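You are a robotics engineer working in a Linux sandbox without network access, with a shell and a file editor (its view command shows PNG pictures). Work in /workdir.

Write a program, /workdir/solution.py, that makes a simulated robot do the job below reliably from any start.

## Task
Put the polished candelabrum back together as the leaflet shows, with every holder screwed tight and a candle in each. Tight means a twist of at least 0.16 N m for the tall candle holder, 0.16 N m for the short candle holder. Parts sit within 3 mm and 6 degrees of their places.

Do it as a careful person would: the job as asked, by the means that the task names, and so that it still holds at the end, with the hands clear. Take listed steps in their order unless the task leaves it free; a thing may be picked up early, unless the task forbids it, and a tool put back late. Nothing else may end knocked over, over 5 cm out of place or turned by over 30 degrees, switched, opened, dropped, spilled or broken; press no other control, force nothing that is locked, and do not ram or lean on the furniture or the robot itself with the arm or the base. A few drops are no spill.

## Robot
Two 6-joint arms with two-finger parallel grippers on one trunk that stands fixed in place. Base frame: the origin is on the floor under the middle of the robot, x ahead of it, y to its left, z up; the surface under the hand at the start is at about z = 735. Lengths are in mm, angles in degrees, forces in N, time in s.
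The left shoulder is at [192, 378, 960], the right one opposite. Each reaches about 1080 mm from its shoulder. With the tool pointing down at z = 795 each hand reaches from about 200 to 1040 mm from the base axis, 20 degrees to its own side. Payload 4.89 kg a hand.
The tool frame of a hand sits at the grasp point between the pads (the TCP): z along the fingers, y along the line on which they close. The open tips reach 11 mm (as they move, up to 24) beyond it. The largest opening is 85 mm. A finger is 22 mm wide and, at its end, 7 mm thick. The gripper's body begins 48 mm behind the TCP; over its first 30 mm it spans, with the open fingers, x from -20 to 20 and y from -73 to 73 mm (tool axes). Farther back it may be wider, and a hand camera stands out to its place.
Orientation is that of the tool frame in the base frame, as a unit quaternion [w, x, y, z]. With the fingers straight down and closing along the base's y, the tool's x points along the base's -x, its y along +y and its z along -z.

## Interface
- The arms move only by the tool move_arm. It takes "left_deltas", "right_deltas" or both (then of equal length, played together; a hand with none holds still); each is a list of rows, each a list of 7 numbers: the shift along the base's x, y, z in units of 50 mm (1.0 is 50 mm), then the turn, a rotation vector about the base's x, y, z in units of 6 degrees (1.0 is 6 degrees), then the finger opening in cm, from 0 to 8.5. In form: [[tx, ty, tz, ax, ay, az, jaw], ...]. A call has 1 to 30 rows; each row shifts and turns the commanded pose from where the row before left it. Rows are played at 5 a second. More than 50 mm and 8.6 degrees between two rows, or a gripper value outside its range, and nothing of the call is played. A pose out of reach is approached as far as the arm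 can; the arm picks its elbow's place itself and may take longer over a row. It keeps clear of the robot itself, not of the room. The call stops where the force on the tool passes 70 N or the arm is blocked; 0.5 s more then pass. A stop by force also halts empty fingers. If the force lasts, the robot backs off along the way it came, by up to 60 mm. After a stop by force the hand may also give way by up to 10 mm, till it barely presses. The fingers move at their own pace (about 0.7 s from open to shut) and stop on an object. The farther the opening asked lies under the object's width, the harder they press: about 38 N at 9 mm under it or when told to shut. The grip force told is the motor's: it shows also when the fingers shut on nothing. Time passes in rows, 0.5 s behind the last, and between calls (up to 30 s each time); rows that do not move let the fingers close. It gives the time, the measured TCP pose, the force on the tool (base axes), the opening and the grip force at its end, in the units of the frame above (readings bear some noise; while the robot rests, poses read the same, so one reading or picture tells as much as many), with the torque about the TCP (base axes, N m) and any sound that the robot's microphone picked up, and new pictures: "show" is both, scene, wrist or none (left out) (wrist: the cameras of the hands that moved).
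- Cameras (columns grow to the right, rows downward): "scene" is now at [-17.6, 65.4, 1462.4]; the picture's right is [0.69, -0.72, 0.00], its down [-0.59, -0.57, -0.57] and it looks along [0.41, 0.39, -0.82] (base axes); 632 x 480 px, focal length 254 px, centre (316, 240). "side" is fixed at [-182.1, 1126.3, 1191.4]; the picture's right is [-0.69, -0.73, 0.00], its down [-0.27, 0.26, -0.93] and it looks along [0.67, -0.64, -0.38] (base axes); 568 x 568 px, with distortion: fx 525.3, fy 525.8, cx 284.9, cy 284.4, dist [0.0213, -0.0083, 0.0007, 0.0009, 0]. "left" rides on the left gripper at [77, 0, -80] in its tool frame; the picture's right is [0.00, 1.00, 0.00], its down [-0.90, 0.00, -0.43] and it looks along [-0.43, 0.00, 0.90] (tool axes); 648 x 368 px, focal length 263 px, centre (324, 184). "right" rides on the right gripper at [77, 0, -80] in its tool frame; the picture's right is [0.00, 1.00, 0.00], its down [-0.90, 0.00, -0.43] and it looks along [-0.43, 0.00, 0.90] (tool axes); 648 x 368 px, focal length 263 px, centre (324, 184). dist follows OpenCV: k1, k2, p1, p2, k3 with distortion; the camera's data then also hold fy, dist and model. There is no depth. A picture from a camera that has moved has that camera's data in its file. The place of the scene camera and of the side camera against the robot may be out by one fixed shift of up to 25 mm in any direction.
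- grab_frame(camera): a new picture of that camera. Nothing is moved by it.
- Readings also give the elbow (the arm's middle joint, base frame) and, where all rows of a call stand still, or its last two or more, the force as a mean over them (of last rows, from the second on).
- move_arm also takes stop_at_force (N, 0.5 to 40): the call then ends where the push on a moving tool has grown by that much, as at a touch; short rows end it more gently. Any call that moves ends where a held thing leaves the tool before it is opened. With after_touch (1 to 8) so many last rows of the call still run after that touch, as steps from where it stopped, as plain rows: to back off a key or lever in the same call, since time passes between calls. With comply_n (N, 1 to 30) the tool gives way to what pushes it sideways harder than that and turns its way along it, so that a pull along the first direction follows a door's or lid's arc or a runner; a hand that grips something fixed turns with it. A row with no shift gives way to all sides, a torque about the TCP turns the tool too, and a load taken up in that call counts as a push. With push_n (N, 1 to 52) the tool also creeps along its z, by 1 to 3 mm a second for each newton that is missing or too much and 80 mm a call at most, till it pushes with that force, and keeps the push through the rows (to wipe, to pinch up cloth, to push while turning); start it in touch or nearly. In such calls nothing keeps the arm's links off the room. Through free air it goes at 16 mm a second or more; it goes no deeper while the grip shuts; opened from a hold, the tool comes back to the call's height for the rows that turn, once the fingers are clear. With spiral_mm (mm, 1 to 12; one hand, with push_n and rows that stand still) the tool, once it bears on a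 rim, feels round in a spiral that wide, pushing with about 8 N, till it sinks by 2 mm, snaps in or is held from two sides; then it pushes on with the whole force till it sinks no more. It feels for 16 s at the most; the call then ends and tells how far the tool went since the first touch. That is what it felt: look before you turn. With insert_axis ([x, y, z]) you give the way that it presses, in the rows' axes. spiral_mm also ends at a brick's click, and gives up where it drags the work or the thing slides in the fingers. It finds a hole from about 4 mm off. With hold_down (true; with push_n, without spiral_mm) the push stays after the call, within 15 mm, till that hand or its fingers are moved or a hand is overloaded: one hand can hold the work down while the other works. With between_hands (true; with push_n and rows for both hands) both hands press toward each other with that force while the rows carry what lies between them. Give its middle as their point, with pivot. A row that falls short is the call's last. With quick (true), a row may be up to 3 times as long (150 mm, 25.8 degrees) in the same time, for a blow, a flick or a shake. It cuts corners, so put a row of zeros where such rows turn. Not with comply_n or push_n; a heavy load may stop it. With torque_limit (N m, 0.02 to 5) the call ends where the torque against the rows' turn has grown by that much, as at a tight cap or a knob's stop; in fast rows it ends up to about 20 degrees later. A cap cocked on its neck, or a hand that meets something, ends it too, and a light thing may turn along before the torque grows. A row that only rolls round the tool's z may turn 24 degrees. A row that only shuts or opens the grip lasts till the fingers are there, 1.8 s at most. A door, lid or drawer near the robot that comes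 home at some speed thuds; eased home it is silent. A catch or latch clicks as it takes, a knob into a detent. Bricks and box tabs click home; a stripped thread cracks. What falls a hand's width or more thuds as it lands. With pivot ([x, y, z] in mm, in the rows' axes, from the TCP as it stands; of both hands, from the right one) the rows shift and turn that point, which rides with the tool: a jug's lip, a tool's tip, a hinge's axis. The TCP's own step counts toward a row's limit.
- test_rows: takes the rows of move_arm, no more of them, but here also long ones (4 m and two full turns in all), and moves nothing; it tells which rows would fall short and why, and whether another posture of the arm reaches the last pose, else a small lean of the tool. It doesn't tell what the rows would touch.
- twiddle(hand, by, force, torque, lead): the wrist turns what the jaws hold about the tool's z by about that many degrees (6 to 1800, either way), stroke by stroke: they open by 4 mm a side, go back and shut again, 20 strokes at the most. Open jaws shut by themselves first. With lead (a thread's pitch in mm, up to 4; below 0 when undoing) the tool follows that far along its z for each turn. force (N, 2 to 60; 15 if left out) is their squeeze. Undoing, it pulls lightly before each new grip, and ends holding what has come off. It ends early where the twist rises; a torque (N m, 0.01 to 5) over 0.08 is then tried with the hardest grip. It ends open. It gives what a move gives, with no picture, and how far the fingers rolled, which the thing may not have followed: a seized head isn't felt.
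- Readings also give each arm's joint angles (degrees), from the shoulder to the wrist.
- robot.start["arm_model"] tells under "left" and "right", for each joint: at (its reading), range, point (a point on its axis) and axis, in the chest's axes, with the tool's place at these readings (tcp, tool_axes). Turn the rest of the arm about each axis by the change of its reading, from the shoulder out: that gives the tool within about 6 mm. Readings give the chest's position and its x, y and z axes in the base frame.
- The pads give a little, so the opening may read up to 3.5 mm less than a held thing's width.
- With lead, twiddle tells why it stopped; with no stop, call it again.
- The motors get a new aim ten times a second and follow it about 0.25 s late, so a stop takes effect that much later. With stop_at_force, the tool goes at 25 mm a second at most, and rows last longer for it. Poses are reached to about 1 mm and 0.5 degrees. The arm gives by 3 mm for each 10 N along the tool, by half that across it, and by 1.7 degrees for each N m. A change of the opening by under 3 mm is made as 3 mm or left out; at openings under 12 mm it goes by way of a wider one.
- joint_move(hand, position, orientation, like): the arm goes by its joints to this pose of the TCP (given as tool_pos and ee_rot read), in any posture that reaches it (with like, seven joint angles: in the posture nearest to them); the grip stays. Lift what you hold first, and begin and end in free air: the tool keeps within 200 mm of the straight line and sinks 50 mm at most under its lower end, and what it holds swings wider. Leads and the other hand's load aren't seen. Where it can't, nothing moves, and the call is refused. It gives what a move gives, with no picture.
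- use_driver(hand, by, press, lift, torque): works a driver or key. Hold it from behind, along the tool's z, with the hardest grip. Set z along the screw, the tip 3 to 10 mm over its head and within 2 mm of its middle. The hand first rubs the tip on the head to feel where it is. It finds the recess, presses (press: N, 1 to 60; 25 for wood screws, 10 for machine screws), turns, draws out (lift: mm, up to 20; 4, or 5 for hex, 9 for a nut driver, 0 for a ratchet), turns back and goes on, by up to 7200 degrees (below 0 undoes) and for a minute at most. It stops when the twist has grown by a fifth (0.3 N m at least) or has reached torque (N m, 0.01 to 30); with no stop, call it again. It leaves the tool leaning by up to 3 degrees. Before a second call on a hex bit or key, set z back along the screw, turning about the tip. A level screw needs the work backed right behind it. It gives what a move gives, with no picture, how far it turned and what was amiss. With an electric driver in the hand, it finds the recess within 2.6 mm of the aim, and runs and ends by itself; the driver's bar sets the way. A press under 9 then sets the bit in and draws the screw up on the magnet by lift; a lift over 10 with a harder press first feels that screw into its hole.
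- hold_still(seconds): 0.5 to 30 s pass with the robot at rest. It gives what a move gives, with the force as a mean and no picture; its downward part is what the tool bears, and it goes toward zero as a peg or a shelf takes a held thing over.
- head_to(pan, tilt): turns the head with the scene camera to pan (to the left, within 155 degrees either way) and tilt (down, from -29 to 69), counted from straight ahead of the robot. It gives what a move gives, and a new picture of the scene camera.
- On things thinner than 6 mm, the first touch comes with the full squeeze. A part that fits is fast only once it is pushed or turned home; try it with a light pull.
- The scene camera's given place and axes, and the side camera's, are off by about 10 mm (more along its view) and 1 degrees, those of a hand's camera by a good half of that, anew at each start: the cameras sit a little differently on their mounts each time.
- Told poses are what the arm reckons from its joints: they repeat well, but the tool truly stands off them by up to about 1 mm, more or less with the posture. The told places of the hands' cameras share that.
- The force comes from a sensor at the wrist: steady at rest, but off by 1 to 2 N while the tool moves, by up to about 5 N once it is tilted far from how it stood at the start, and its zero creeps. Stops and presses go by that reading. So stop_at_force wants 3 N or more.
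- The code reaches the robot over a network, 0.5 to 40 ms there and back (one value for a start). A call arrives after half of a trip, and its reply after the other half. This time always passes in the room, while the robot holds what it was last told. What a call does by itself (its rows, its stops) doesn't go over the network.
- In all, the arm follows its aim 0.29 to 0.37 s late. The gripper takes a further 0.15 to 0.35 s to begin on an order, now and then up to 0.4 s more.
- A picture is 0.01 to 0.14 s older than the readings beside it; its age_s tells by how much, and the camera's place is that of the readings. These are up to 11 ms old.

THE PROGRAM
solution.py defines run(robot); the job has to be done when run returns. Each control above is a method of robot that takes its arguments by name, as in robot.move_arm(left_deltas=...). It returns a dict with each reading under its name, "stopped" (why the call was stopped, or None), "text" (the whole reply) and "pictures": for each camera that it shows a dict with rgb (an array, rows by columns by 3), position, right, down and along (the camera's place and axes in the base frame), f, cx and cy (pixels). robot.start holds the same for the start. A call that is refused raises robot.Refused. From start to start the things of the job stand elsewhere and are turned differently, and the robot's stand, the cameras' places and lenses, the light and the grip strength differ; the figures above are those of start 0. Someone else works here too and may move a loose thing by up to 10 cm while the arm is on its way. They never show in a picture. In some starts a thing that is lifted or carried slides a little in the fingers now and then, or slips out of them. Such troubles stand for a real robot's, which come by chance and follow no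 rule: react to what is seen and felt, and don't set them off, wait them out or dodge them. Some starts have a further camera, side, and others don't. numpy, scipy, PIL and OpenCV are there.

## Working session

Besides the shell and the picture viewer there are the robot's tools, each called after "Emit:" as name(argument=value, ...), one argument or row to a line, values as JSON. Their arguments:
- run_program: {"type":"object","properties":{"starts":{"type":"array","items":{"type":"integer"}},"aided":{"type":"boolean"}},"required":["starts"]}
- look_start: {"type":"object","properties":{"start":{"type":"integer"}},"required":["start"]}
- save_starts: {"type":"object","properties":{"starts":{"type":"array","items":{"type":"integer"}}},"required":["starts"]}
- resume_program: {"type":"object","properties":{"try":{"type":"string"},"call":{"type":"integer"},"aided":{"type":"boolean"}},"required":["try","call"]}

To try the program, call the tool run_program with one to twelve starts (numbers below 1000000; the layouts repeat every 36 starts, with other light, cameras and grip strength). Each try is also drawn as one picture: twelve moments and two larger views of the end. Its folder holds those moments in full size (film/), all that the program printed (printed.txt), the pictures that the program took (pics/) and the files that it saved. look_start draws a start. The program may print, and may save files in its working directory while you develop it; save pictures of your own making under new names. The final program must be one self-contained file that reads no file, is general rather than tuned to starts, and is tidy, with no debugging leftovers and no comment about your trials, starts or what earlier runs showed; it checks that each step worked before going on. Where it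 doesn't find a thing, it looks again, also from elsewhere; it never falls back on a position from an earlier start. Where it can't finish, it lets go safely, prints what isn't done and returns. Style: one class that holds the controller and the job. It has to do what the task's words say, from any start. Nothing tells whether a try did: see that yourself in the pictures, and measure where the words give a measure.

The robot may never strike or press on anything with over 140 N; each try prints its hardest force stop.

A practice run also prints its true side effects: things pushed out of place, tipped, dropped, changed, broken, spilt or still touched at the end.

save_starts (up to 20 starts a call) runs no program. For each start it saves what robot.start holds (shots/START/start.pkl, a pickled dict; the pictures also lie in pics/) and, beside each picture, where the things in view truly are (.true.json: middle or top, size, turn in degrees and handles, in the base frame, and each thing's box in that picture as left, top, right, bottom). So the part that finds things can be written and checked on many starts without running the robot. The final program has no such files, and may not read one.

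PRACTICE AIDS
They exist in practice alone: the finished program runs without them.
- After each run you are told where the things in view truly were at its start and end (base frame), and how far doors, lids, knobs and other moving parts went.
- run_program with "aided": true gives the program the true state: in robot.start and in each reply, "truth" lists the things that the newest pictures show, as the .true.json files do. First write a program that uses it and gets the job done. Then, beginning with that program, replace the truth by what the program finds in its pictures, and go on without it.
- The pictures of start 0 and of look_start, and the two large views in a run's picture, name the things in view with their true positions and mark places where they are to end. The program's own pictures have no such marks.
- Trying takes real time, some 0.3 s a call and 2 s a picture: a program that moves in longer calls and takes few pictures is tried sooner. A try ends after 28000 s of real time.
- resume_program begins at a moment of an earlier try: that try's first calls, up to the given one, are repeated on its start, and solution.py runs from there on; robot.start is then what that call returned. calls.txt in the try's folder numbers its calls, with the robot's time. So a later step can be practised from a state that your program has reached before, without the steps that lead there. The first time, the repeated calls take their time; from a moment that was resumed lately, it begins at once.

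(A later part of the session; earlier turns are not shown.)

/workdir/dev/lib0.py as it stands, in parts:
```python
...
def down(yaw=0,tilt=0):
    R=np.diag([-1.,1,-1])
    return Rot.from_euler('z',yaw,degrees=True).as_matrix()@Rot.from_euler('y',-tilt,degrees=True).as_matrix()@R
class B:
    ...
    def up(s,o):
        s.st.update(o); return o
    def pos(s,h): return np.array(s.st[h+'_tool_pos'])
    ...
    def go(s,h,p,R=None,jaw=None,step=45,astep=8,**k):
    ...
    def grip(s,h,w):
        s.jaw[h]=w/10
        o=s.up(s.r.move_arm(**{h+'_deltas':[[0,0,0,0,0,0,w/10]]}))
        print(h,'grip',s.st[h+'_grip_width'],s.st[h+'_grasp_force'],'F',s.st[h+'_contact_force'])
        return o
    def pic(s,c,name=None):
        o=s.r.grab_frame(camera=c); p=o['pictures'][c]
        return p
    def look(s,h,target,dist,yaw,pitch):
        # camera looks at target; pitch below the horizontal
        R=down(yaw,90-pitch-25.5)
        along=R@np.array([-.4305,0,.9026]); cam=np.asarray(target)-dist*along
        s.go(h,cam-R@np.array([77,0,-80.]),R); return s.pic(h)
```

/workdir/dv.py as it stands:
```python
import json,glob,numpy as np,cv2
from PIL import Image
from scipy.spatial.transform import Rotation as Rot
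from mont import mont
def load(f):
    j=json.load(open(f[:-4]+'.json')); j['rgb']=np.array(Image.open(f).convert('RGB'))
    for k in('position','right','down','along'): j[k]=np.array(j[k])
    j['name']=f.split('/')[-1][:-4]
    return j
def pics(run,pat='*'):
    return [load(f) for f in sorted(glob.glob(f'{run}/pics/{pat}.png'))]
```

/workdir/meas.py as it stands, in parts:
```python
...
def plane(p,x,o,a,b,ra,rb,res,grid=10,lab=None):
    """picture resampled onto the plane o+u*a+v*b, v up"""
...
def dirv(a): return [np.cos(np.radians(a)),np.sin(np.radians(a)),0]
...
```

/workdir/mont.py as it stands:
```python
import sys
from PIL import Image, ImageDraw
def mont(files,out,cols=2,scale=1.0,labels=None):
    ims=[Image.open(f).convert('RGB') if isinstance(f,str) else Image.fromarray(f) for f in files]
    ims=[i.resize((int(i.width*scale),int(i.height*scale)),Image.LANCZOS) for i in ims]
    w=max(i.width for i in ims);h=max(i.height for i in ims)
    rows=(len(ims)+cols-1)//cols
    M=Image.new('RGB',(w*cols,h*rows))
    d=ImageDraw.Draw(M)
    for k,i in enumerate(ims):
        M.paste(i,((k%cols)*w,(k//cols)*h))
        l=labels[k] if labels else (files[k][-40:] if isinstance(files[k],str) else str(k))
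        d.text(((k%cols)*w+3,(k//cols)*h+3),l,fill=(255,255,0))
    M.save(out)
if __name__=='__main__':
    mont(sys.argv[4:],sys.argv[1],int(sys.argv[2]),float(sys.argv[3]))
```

View /workdir/v/a.png

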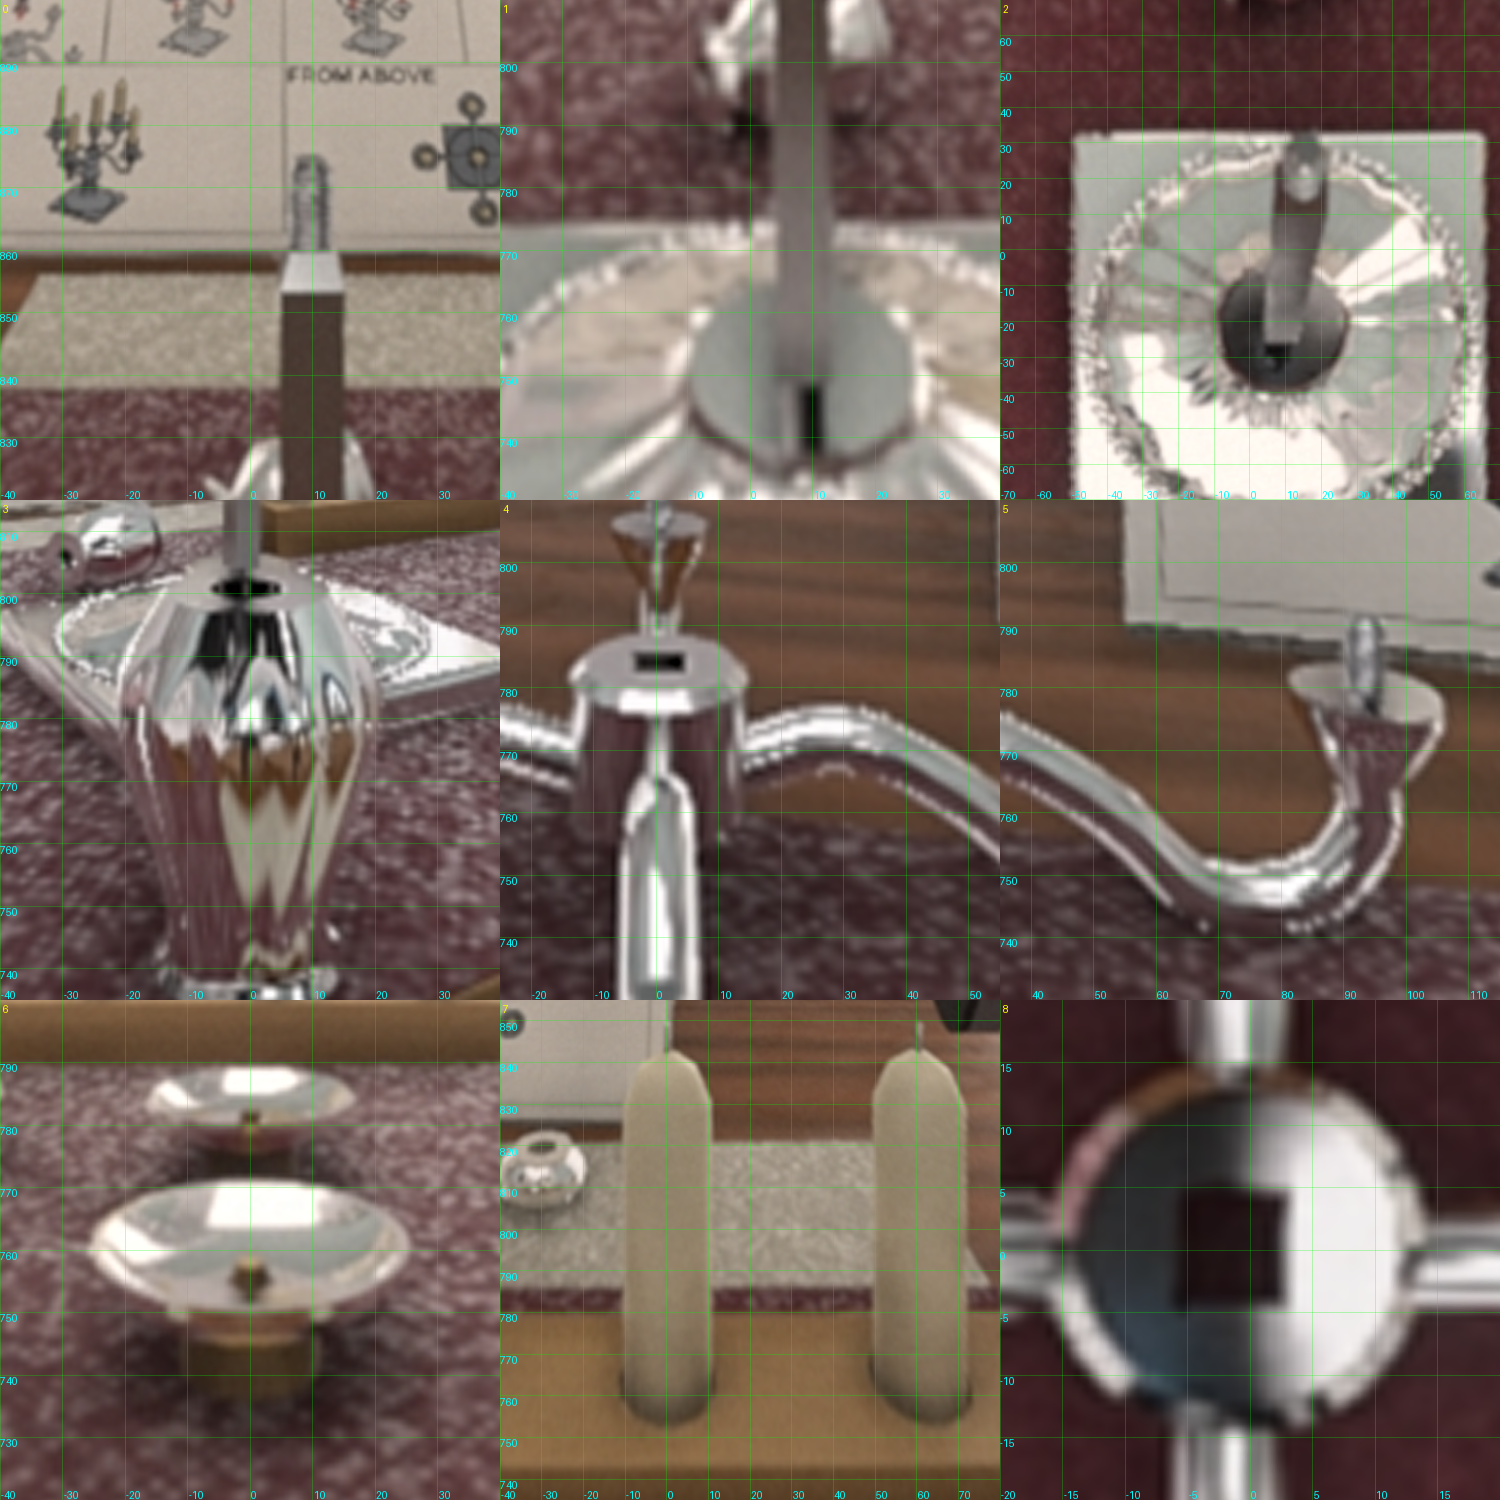

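```bash
cd /workdir; cat > m2.py <<'E'
from meas import *
P={p['name'][:3]:p for p in pics('runs/006_start5')}
xr=np.array([-0.84,-3.82,6.8,-0.07,0.21,-0.3]); xl=np.array([2.3,-3.2,2.4,-0.77,0,0.35])
c=[675,-53]
I=[plane(P['040'],xr,[*c,0],dirv(-90),Z,(-25,25),(840,890),.1,5),
   plane(P['046'],xr,[*c,0],dirv(-30),Z,(-25,25),(840,890),.1,5),
   plane(P['068'],xl,[*c,0],dirv(-120),Z,(-25,25),(840,890),.1,5),
   plane(P['038'],xr,[*c,0],dirv(-90),Z,(-70,70),(700,840),.28),
   plane(P['044'],xr,[*c,749],dirv(-90),dirv(0),(-70,70),(-70,70),.28),
   plane(P['046'],xr,[*c,749],dirv(-90),dirv(0),(-70,70),(-70,70),.28),
   ]
mont(I,'v/a.png',3)
E
python3 m2.py
```

```text
(no output)
```

View /workdir/v/a.png

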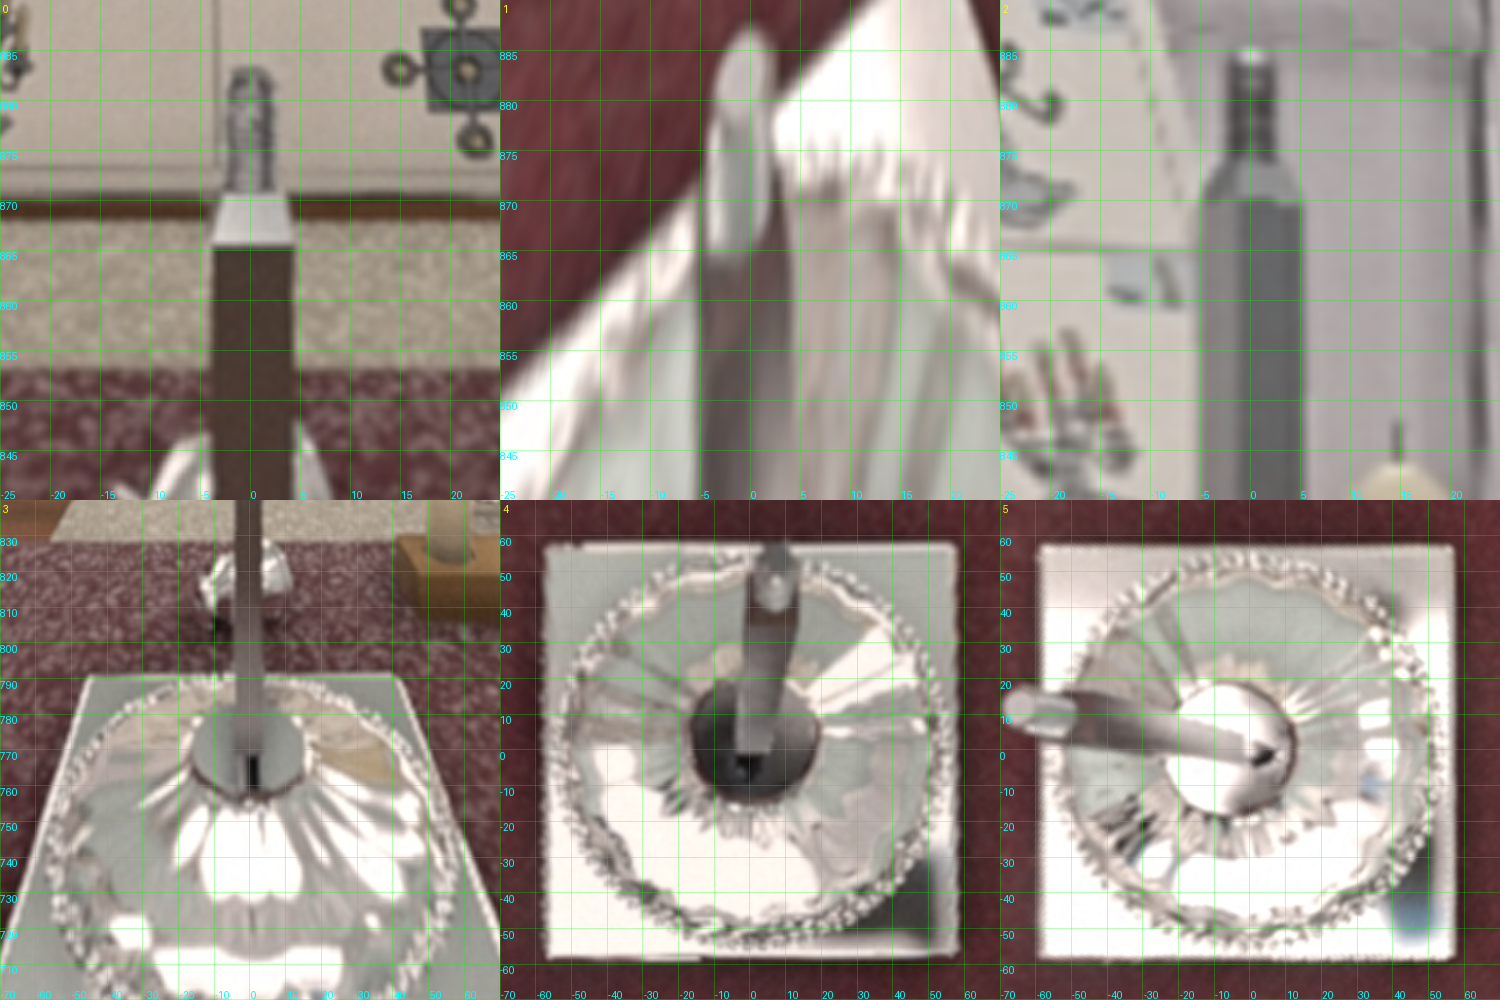

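```bash
cd /workdir; cat >> dev/lib0.py <<'E'
def show(o,h):
    print('   >',o['stopped'],'|',' '.join(l for l in o['text'].split('\n') if l.startswith(h+'_') and not any(k in l for k in('elbow','joint')) or not(l.startswith(('left_','right_','chest','head','pictures')))))
def truth(o,name):
    return [t for t in o.get('truth',[]) if name in t['name']]
E
cat > dev/e3.py <<'E'
def run(robot):
    b=B(robot); rod=np.array([675,-53,0.])
    b.go('right',[450,-500,1100])
    h='left'
    R=down(-30,30); z=R[:,2]
    c=np.array([564,11,780.])
    b.go(h,c-z*8+[0,0,120],R,jaw=70)
    b.go(h,c-z*8,R,step=25); b.pic(h)
    show(b.grip(h,30),h)
    b.go(h,b.pos(h)+[0,0,170]); b.pic(h)
    b.go(h,rod+[0,0,890+37]-z*8,R); b.pic(h)
    show(b.go(h,rod+[0,0,765+37]-z*8,R,stop_at_force=6),h); b.pic(h)
    b.grip(h,70)
    b.go(h,b.pos(h)-z*100); b.go(h,b.pos(h)+[0,0,100])
    b.go(h,[700,250,1000],down(-31))
    h='right'; R=down(0)
    b.go(h,[700,-220,1000],R); b.go(h,[920,-220,950],R,jaw=50); b.pic(h)
    show(b.go(h,[920,-220,740],R,stop_at_force=5),h)
    b.go(h,b.pos(h)+[0,0,5]); b.grip(h,24)
    z0=b.pos(h)[2]-735
    b.go(h,[920,-220,950]);b.pic(h)
    b.go(h,rod+[0,0,890+z0]);b.pic(h)
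    show(b.go(h,rod+[0,0,820+z0],stop_at_force=5),h);b.pic(h)
    b.grip(h,50); b.go(h,b.pos(h)+[0,0,120]); b.go(h,[550,-400,1000])
    h='left'; R=down(-31)
    b.go(h,[824,207,850],R,jaw=55);b.pic(h)
    show(b.go(h,[824,207,780],R,stop_at_force=5),h)
    show(b.grip(h,20),h);b.pic(h)
    show(b.go(h,[824,207,950],R),h);b.pic(h)
    R=down(-45)
    b.go(h,rod+[0,0,950],R); b.go(h,rod+[0,0,910],R);b.pic(h)
    show(b.go(h,rod+[0,0,860],stop_at_force=5),h);b.pic(h)
    b.grip(h,55); b.go(h,b.pos(h)+[0,0,80]); b.pic(h)
    b.go(h,[600,300,1050])
    b.look('right',rod+[0,0,840],230,0,25)
E
cat dev/lib0.py dev/e3.py > solution.py; cat > rr.py <<'E'
import sys,glob
from dv import *
run=sorted(glob.glob('runs/*'))[-1] if sys.argv[1]=='-' else sys.argv[1]
P=[p for p in pics(run) if not p['name'].startswith('000')]
if len(sys.argv)>4: P=eval('P['+sys.argv[4]+']')
mont([p['rgb'][::-1,::-1] if p['name'][-4:] in('left','ight') else p['rgb'] for p in P],'v/a.png',int(sys.argv[2]),float(sys.argv[3]),[p['name'] for p in P])
E
```

```text
(no output)
```

Emit:
run_program(
  starts=[5],
  aided=true,
)

```text
start 5: the program ran to its end; ended at 69 s after 48 calls; force stops 0; side effects: none; picture: runs/007_start5/film.png
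truly, at the start (base frame, mm): fluted column middle [564.0, 11.0, 772.0], turned 80.0 degrees; round collar middle [920.0, -220.0, 745.0], turned 63.0 degrees; candelabrum branch middle [824.0, 207.0, 766.0], turned 104.0 degrees; drip pan middle [585.0, -238.0, 758.0], turned -90.0 degrees; drip pan middle [585.0, -323.0, 758.0], turned -90.0 degrees; drip pan middle [670.0, -238.0, 758.0], turned -90.0 degrees; drip pan middle [670.0, -323.0, 758.0], turned -90.0 degrees; ivory candle middle [800.0, -153.0, 793.0], turned -90.0 degrees; ivory candle middle [800.0, -213.0, 793.0], turned -90.0 degrees; ivory candle middle [800.0, -273.0, 793.0], turned -90.0 degrees; ivory candle middle [800.0, -333.0, 793.0], turned -90.0 degrees; ivory candle middle [800.0, -393.0, 793.0], turned -90.0 degrees; tall candle holder middle [586.0, -153.0, 757.0], turned -123.0 degrees; short candle holder middle [624.0, 99.0, 758.0], turned 81.0 degrees; short candle holder middle [637.0, 254.0, 758.0], turned 151.0 degrees; short candle holder middle [583.0, 332.0, 758.0], turned -121.0 degrees
truly, at the end (base frame, mm): fluted column middle [675.0, -53.0, 802.0], turned 80.0 degrees; round collar middle [676.0, -53.0, 841.0], turned 64.0 degrees; candelabrum branch middle [675.0, -53.0, 858.0], turned 90.0 degrees; drip pan middle [585.0, -238.0, 758.0], turned -90.0 degrees; drip pan middle [585.0, -323.0, 758.0], turned -90.0 degrees; drip pan middle [670.0, -238.0, 758.0], turned -90.0 degrees; drip pan middle [670.0, -323.0, 758.0], turned -90.0 degrees; ivory candle middle [800.0, -153.0, 793.0], turned -90.0 degrees; ivory candle middle [800.0, -213.0, 793.0], turned -90.0 degrees; ivory candle middle [800.0, -273.0, 793.0], turned -90.0 degrees; ivory candle middle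 [800.0, -333.0, 793.0], turned -90.0 degrees; ivory candle middle [800.0, -393.0, 793.0], turned -90.0 degrees; tall candle holder middle [586.0, -153.0, 757.0], turned -123.0 degrees; short candle holder middle [624.0, 99.0, 758.0], turned 81.0 degrees; short candle holder middle [637.0, 254.0, 758.0], turned 151.0 degrees; short candle holder middle [583.0, 332.0, 758.0], turned -121.0 degrees
 [823.8 207.1 850.3] err [-0.2  0.1  0.3] 0.53 F [0.0, -0.5, 0.3] w 55.2 t 49.9
left at [823.7 207.  779.8] err [-0.3  0.  -0.2] 0.57 F [0.7, 0.3, 0.0] w 55.2 t 53.3
   > None | time_s: 53.3 left_tool_pos: [823.7, 207.0, 779.8] left_ee_rot: [0.004, 0.265, 0.964, -0.002] left_contact_force: [0.7, 0.3, 0.0] left_moment: [-0.05, 0.11, 0.0] left_grip_width: 55.2 left_grasp_force: 0.1 left joints allow a turn about the tool's z of: [150.0, -200.0]
left grip 34.1 35.8 F [1.5, 2.0, 0.7]
   > None | time_s: 54.8 left_tool_pos: [823.9, 207.3, 780.3] left_ee_rot: [0.004, 0.265, 0.964, -0.001] left_contact_force: [1.5, 2.0, 0.7] left_mean force: [0.97, 1.07, 0.57] left_moment: [-0.07, 0.1, 0.03] left_grip_width: 34.1 left_grasp_force: 35.8 left joints allow a turn about the tool's z of: [150.0, -200.0]
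left at [823.7 206.8 949.5] err [-0.3 -0.2 -0.5] 0.41 F [-0.1, -0.1, -3.7] w 34.1 t 56.3
   > None | time_s: 56.3 left_tool_pos: [823.7, 206.8, 949.5] left_ee_rot: [-0.002, 0.265, 0.964, 0.002] left_contact_force: [-0.1, -0.1, -3.7] left_moment: [0.02, 0.0, 0.0] left_grip_width: 34.1 left_grasp_force: 35.3 left joints allow a turn about the tool's z of: [150.0, -200.0]
left at [674.9 -52.9 950.2] err [-0.1  0.1  0.2] 0.47 F [0.4, 0.3, -3.6] w 34.1 t 58.4
left at [675.5 -53.3 910.1] err [ 0.5 -0.3  0.1] 0.46 F [0.2, -0.3, -3.3] w 34.1 t 59.2
stopped stopped in row 2 (left hand): the force on the tool changed by as much as was asked; the commanded pose now lies on the row's line, as far along as the tool got
left at [675.6 -52.5 871.8] err [ 0.6  0.5 11.8] 0.0 F [0.3, 0.1, -2.3] w 34.1 t 61.8
   > stopped in row 2 (left hand): the force on the tool changed by as much as was asked; the commanded pose now lies on the row's line, as far along as the tool got | time_s: 61.8 left_tool_pos: [675.6, -52.5, 871.8] left_ee_rot: [0.004, 0.382, 0.924, 0.0] left_contact_force: [0.3, 0.1, -2.3] left_moment: [0.03, 0.03, 0.01] left_grip_width: 34.1 left_grasp_force: 36.2 left joints allow a turn about the tool's z of: [150.0, -190.0] stopped in row 2 (left hand): the force on the tool changed by as much as was asked; the commanded pose now lies on the row's line, as far along as the tool got
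left grip 55.2 0.2 F [0.3, 0.0, 0.1]
left at [675.  -52.9 951.8] err [-0.5 -0.4 -0.1] 0.0 F [0.2, 0.4, -0.7] w 55.2 t 64.3
left at [ 600.2  300.1 1050. ] err [0.2 0.1 0. ] 0.0 F [0.6, 0.1, 0.0] w 55.2 t 66.9
right at [575.9 -53.1 924.4] err [-1.  -0.1 -0.1] 0.35 F [-0.4, -1.2, -0.3] w 49.9 t 69.3
```

```bash
cd /workdir; python3 rr.py - 3 0.75; grep -A1 -B1 '>' $(ls -d runs/*|tail -1)/printed.txt | head -20
```

```text
left grip 40.1 30.9 F [3.2, 1.0, 0.8]
   > None | time_s: 6.2 left_tool_pos: [560.6, 13.2, 787.0] left_ee_rot: [0.251, 0.253, 0.932, -0.068] left_contact_force: [3.2, 1.0, 0.8] left_mean force: [3.17, 0.93, 0.59] left_moment: [-0.09, 0.34, -0.14] left_grip_width: 40.1 left_grasp_force: 30.9 left joints allow a turn about the tool's z of: [170.0, -170.0]
left at [560.9  13.1 956.3] err [ 0.3 -0.1 -0.7] 0.11 F [2.9, 0.4, -1.7] w 40.1 t 7.7
--
left at [671.8 -50.5 816.9] err [0.3 0.5 8. ] 0.25 F [3.3, 0.9, 0.9] w 40.1 t 14.7
   > stopped in row 3 (left hand): the force on the tool changed by as much as was asked; the commanded pose now lies on the row's line, as far along as the tool got | time_s: 14.7 left_tool_pos: [671.8, -50.5, 816.9] left_ee_rot: [0.252, 0.249, 0.933, -0.067] left_contact_force: [3.3, 0.9, 0.9] left_moment: [-0.13, 0.29, -0.15] left_grip_width: 40.1 left_grasp_force: 31.8 left joints allow a turn about the tool's z of: [170.0, -170.0] stopped in row 3 (left hand): the force on the tool changed by as much as was asked; the commanded pose now lies on the row's line, as far along as the tool got
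left grip 70.1 0.0 F [2.4, 0.8, 0.3]
--
right at [ 920.  -220.3  755.4] err [ 0.  -0.3 15.4] 0.16 F [-0.4, -0.7, 0.5] w 50.4 t 34.1
   > stopped in row 5 (right hand): the force on the tool changed by as much as was asked; the commanded pose now lies on the row's line, as far along as the tool got | time_s: 34.1 right_tool_pos: [920.0, -220.3, 755.4] right_ee_rot: [0.001, 0.0, 1.0, -0.001] right_contact_force: [-0.4, -0.7, 0.5] right_moment: [0.11, 0.0, 0.02] right_grip_width: 50.4 right_grasp_force: 0.2 right joints allow a turn about the tool's z of: [170.0, -180.0] stopped in row 5 (right hand): the force on the tool changed by as much as was asked; the commanded pose now lies on the row's line, as far along as the tool got
right at [ 919.9 -220.4  760.5] err [-0.1 -0.1  0.1] 0.11 F [0.0, -0.4, 0.0] w 50.4 t 34.9
--
right at [675.5 -52.9 856.6] err [ 0.5  0.1 11.1] 0.11 F [-0.5, -0.1, 1.0] w 34.3 t 43.3
   > stopped in row 2 (right hand): the force on the tool changed by as much as was asked; the commanded pose now lies on the row's line, as far along as the tool got | time_s: 43.3 right_tool_pos: [675.5, -52.9, 856.6] right_ee_rot: [0.001, 0.0, 1.0, -0.002] right_contact_force: [-0.5, -0.1, 1.0] right_moment: [0.01, -0.05, 0.01] right_grip_width: 34.3 right_grasp_force: 32.2 right joints allow a turn about the tool's z of: [150.0, -190.0] stopped in row 2 (right hand): the force on the tool changed by as much as was asked; the commanded pose now lies on the row's line, as far along as the tool got
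right grip 49.9 0.0 F [-0.2, -0.2, 0.4]
--
left at [823.7 207.  779.8] err [-0.3  0.  -0.2] 0.57 F [0.7, 0.3, 0.0] w 55.2 t 53.3
   > None | time_s: 53.3 left_tool_pos: [823.7, 207.0, 779.8] left_ee_rot: [0.004, 0.265, 0.964, -0.002] left_contact_force: [0.7, 0.3, 0.0] left_moment: [-0.05, 0.11, 0.0] left_grip_width: 55.2 left_grasp_force: 0.1 left joints allow a turn about the tool's z of: [150.0, -200.0]
left grip 34.1 35.8 F [1.5, 2.0, 0.7]
   > None | time_s: 54.8 left_tool_pos: [823.9, 207.3, 780.3] left_ee_rot: [0.004, 0.265, 0.964, -0.001] left_contact_force: [1.5, 2.0, 0.7] left_mean force: [0.97, 1.07, 0.57] left_moment: [-0.07, 0.1, 0.03] left_grip_width: 34.1 left_grasp_force: 35.8 left joints allow a turn about the tool's z of: [150.0, -200.0]
```

View /workdir/v/a.png

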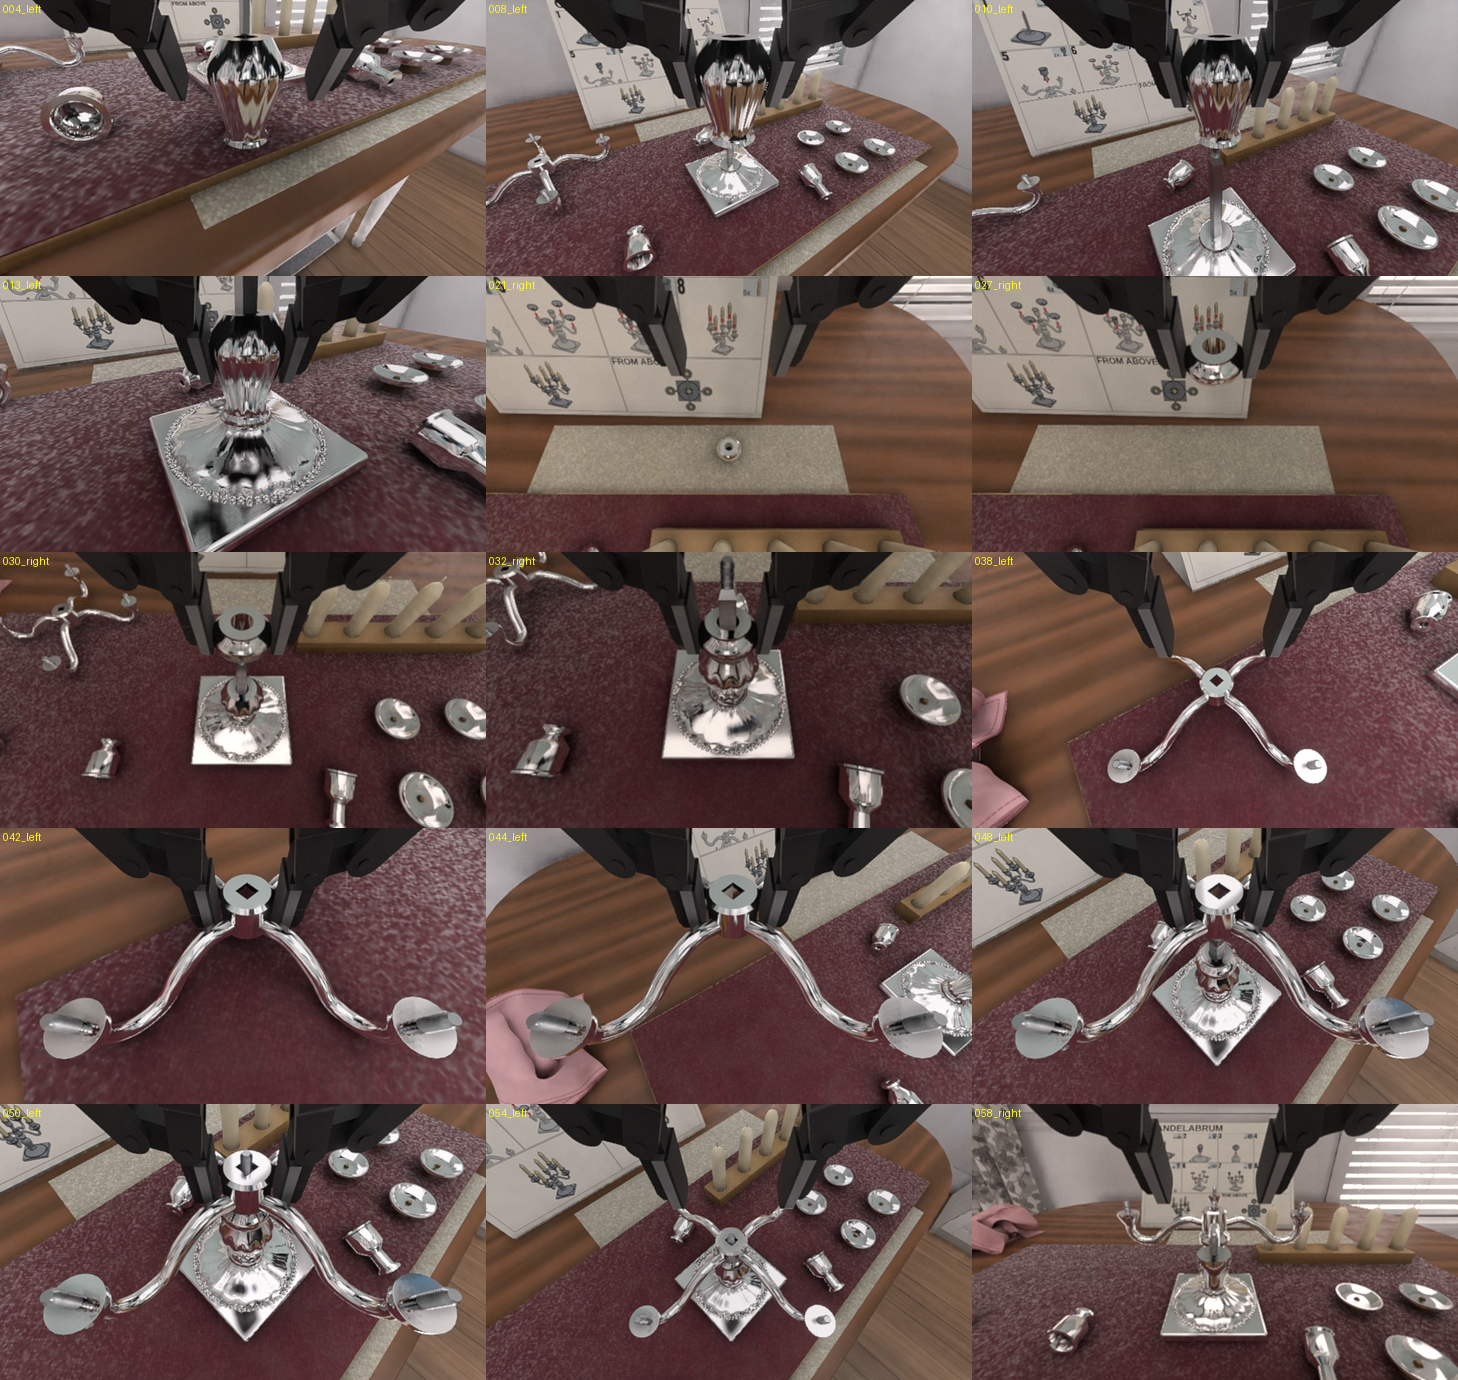

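```bash
cd /workdir; cat >> dev/lib0.py <<'E'
def show(o,h):
    ex=[l for l in o['text'].split('\n') if not l.startswith(('left_','right_','chest','head','pictures','time_s','left joints','right joints','stopped'))]
    print('   >',(o['stopped'] or '')[:90],o[h+'_tool_pos'],'F',o[h+'_contact_force'],'M',o[h+'_moment'],'w',o[h+'_grip_width'],o[h+'_grasp_force'],ex)
E
cat > dev/e4.py <<'E'
def run(robot):
    b=B(robot); rod=np.array([675,-53,0.])
    h='right'
    b.go(h,[560,-200,1000],down(0),jaw=50)
    R=down(0,-45); z=R[:,2]
    c=np.array([586+13,-153,759.]); tcp=c-z*14
    b.go(h,tcp+[0,0,200],R); b.go(h,tcp+[0,0,60],R); b.pic(h)
    show(b.go(h,tcp,R,stop_at_force=4),h)
    show(b.grip(h,18),h); b.pic(h)
    b.go(h,tcp+[0,0,60],R); b.pic(h)
    R2=down(0,36.5); z2=R2[:,2]; c2=np.array([590,-160,743+39.])
    b.go(h,c2-z2*14+[0,0,30],R2); b.pic(h)
    show(b.go(h,c2-z2*14+[0,0,-5],R2,stop_at_force=3),h); b.pic(h)
    b.grip(h,50); b.pic(h)
    b.go(h,b.pos(h)-z2*60)
    b.go(h,[590,-160,850],down(0)); p=b.r.grab_frame(camera=h); print(truth(p,'tall'))
    t=truth(p,'tall')[0]['centre']
    b.go(h,[t[0],t[1],795],step=20); show(b.grip(h,18),h); b.pic(h)
    b.go(h,[t[0],t[1],960]); b.go(h,rod+[0,0,945],down(45)); b.pic(h)
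    show(b.go(h,rod+[0,0,920],stop_at_force=4),h); b.pic(h)
    o=b.up(robot.twiddle(hand=h,by=1800,force=20,torque=0.2,lead=1.0)); print(o['text']); b.pic(h)
    print(truth(o,'tall'))
E
cat dev/lib0.py dev/e4.py > solution.py
```

```text
(no output)
```

Emit:
resume_program(
  try="runs/007_start5",
  call=48,
  aided=true,
)

```text
start 5: the program ran to its end; ended at 97 s after 28 calls; force stops 0; side effects: none; picture: runs/008_start5/film.png
truly, at the start (base frame, mm): fluted column middle [564.0, 11.0, 772.0], turned 80.0 degrees; round collar middle [920.0, -220.0, 745.0], turned 63.0 degrees; candelabrum branch middle [824.0, 207.0, 766.0], turned 104.0 degrees; drip pan middle [585.0, -238.0, 758.0], turned -90.0 degrees; drip pan middle [585.0, -323.0, 758.0], turned -90.0 degrees; drip pan middle [670.0, -238.0, 758.0], turned -90.0 degrees; drip pan middle [670.0, -323.0, 758.0], turned -90.0 degrees; ivory candle middle [800.0, -153.0, 793.0], turned -90.0 degrees; ivory candle middle [800.0, -213.0, 793.0], turned -90.0 degrees; ivory candle middle [800.0, -273.0, 793.0], turned -90.0 degrees; ivory candle middle [800.0, -333.0, 793.0], turned -90.0 degrees; ivory candle middle [800.0, -393.0, 793.0], turned -90.0 degrees; tall candle holder middle [586.0, -153.0, 757.0], turned -123.0 degrees; short candle holder middle [624.0, 99.0, 758.0], turned 81.0 degrees; short candle holder middle [637.0, 254.0, 758.0], turned 151.0 degrees; short candle holder middle [583.0, 332.0, 758.0], turned -121.0 degrees
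truly, at the end (base frame, mm): fluted column middle [675.0, -54.0, 802.0], turned 80.0 degrees; round collar middle [676.0, -54.0, 841.0], turned 63.0 degrees; candelabrum branch middle [675.0, -53.0, 858.0], turned 86.0 degrees; drip pan middle [585.0, -238.0, 758.0], turned -90.0 degrees; drip pan middle [585.0, -323.0, 758.0], turned -90.0 degrees; drip pan middle [670.0, -238.0, 758.0], turned -90.0 degrees; drip pan middle [670.0, -323.0, 758.0], turned -90.0 degrees; ivory candle middle [800.0, -153.0, 793.0], turned -90.0 degrees; ivory candle middle [800.0, -213.0, 793.0], turned -90.0 degrees; ivory candle middle [800.0, -273.0, 793.0], turned -90.0 degrees; ivory candle middle [800.0, -333.0, 793.0], turned -90.0 degrees; ivory candle middle [800.0, -393.0, 793.0], turned -90.0 degrees; tall candle holder middle [587.0, -152.0, 756.0], turned -126.0 degrees; short candle holder middle [624.0, 99.0, 758.0], turned 81.0 degrees; short candle holder middle [637.0, 253.0, 758.0], turned 151.0 degrees; short candle holder middle [583.0, 332.0, 758.0], turned -121.0 degrees
at [ 581.8 -162.2  820.4] err [ 0.1 -2.2 -2.9] 1.83 F [0.3, -0.1, 0.4] w 18.0 t 80.8
stopped stopped in row 1 (right hand): the force on the tool changed by as much as was asked; the commanded pose now lies on the row's line, as far along as the tool got
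right at [ 582.2 -160.8  795.6] err [ 0.5 -0.8  7.3] 0.55 F [0.0, -0.5, -0.3] w 18.0 t 82.8
   > stopped in row 1 (right hand): the force on the tool changed by as much as was asked; the  [582.2, -160.8, 795.6] F [0.0, -0.5, -0.3] M [0.08, -0.03, 0.05] w 18.0 0.0 []
right grip 49.9 0.0 F [0.0, -0.4, -0.3]
right at [ 546.3 -160.9  843.2] err [-0.1  0.  -0.8] 0.11 F [0.5, -0.7, -0.3] w 49.9 t 85.3
right at [ 589.8 -159.4  850.4] err [-0.2  0.6  0.4] 0.26 F [-0.1, 0.1, -0.5] w 49.9 t 87.0
[{'name': 'tall candle holder', 'centre': [587.0, -152.0, 756.0], 'size': [31.0, 31.0, 52.0], 'yaw': -126.0, 'tilt': 83, 'foot_top_z': [734.0, 779.0]}]
right at [ 587.6 -152.5  795.7] err [ 0.6 -0.5  0.7] 0.11 F [0.1, -0.6, 0.2] w 49.9 t 88.3
right grip 18.0 0.1 F [0.0, -0.3, -0.3]
   >  [587.6, -152.5, 795.7] F [0.0, -0.3, -0.3] M [0.04, 0.01, 0.02] w 18.0 0.1 []
right at [ 586.7 -151.7  959.5] err [-0.3  0.3 -0.5] 0.16 F [0.5, 0.0, -0.8] w 18.0 t 91.2
right at [674.7 -53.  945.7] err [-0.3  0.   0.7] 0.29 F [-0.7, -0.2, -0.8] w 18.0 t 93.1
right at [674.4 -53.1 919.8] err [-0.6 -0.1 -0.2] 0.27 F [-0.1, -0.6, 0.4] w 18.0 t 94.8
   >  [674.4, -53.1, 919.8] F [-0.1, -0.6, 0.4] M [0.09, -0.01, 0.01] w 18.0 0.1 []
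time_s: 97.3
left_tool_pos: [600.2, 300.1, 1050.1]
left_ee_rot: [0.003, 0.382, 0.924, 0.0]
left_contact_force: [0.8, 0.2, -0.9]
left_mean force: [0.57, 0.32, -0.72]
left_moment: [-0.03, 0.11, -0.01]
left_grip_width: 55.2
left_grasp_force: 0.0
left_joint angles: [-1.6, 7.3, 0.0, 96.0, 103.6, 89.8, -46.5]
left_elbow: [114.1, 413.8, 1382.1]
right_tool_pos: [674.4, -53.1, 919.8]
right_ee_rot: [-0.001, -0.383, 0.924, 0.0]
right_contact_force: [0.0, -0.4, 0.6]
right_mean force: [-0.13, -0.58, 0.44]
right_moment: [0.06, 0.0, 0.01]
right_grip_width: 0.0
right_grasp_force: 27.1
right_joint angles: [20.1, 34.5, 0.0, 77.7, 112.1, 90.0, -24.9]
right_elbow: [284.0, -331.0, 1309.9]
chest position: [-0.1, -0.1, 959.9]
chest axes: [[1.0, 0.0, 0.0], [0.0, 1.0, 0.0], [0.0, 0.0, 1.0]]
head pan, tilt: [3.3, 48.7]
fingers rolled: 0.0
strokes: 0
stopped: the jaws are shut, and hold nothing
[{'name': 'tall candle holder', 'centre': [587.0, -152.0, 756.0], 'size': [31.0, 31.0, 52.0], 'yaw': -126.0, 'tilt': 83, 'foot_top_z': [734.0, 779.0]}]
```

```bash
cd /workdir; ls runs; python3 rr.py - 3 0.75
```

```text
002_start1
004_start5
006_start5
007_start5
008_start5
```

View /workdir/v/a.png

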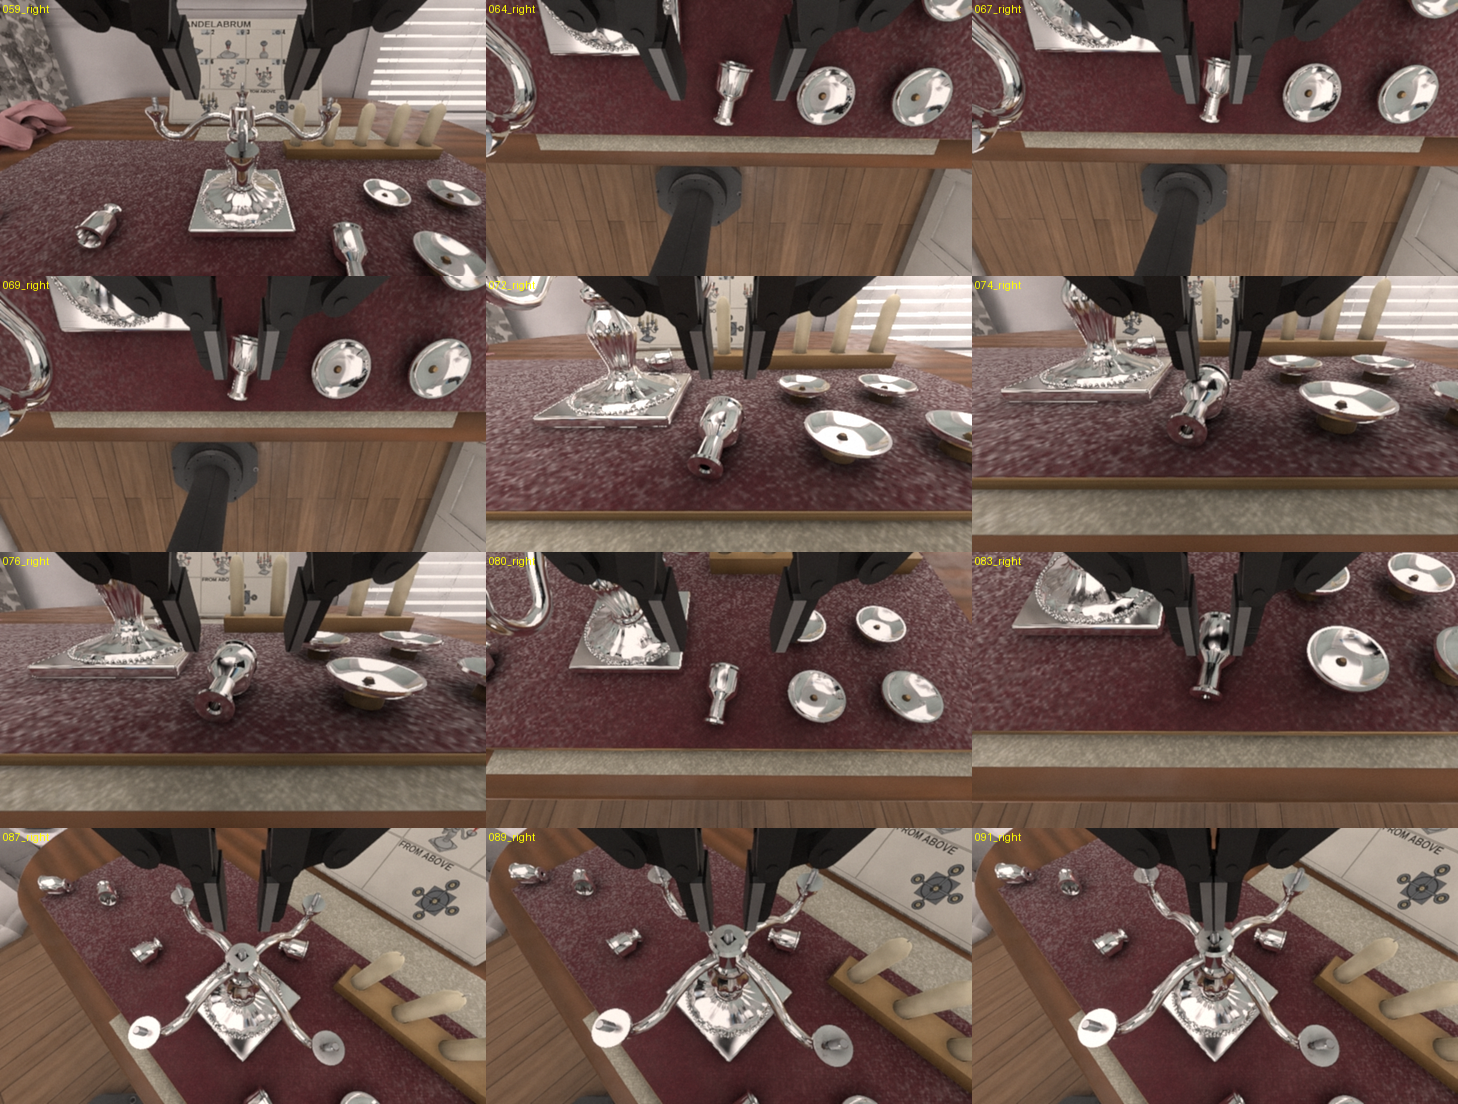

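```bash
cd /workdir; sed -i 's/^        print(h,.at./        if 0: print(h,"at"/' dev/lib0.py; cat > dev/e4.py <<'E'
def standup(b,h,c,az,t0,zc,dest,yaw2,name):
    R=down(az,-45); z=R[:,2]; tcp=c-z*14
    b.go(h,tcp+[0,0,120],R,jaw=50); b.go(h,tcp+[0,0,40],R); b.pic(h)
    show(b.go(h,tcp,R,stop_at_force=4),h)
    show(b.grip(h,18),h); b.pic(h)
    b.go(h,tcp+[0,0,100],R)
    R2=down(yaw2,t0-45); z2=R2[:,2]; c2=np.array([*dest,743+zc])
    b.go(h,tcp+[0,0,100],down(yaw2,-45))
    b.go(h,c2-z2*14+[0,0,60],R2); b.go(h,c2-z2*14+[0,0,15],R2); b.pic(h)
    show(b.go(h,c2-z2*14+[0,0,-8],R2,stop_at_force=3),h)
    b.grip(h,50); b.pic(h)
    b.go(h,b.pos(h)-z2*60)
    b.go(h,[*dest,850],down(yaw2)); p=b.r.grab_frame(camera=h)
    t=min(truth(p,name),key=lambda t:np.hypot(t['centre'][0]-dest[0],t['centre'][1]-dest[1])); print(t)
    return t['centre']
def run(robot):
    b=B(robot); rod=np.array([675,-53,0.])
    h='right'
    b.go(h,[560,-200,1000],down(0),jaw=50)
    b.go(h,[599,-153,850]); b.go(h,[599,-153,769],step=20); show(b.grip(h,18),h)
    b.go(h,[599,-160,850]); b.go(h,[610,-395,850],down(0)); b.go(h,[610,-395,850],down(150)); b.go(h,[610,-395,780])
    show(b.go(h,[610,-395,765],stop_at_force=3),h); b.grip(h,50); b.go(h,[610,-395,850])
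    t=standup(b,h,np.array([610,-395,759.]),150,81.5,39,[600,-395],0,'tall')
    b.go(h,[t[0],t[1],795],step=20); show(b.grip(h,18),h); b.pic(h)
    b.go(h,[t[0],t[1],960]); b.go(h,rod+[0,0,945],down(45)); b.pic(h)
    show(b.go(h,rod+[0,0,920],stop_at_force=4),h); b.pic(h)
    o=b.up(robot.twiddle(hand=h,by=1800,force=20,torque=0.2,lead=1.0)); show(o,h); b.pic(h)
    print(truth(o,'tall'))
E
cat dev/lib0.py dev/e4.py > solution.py
```

```text
(no output)
```

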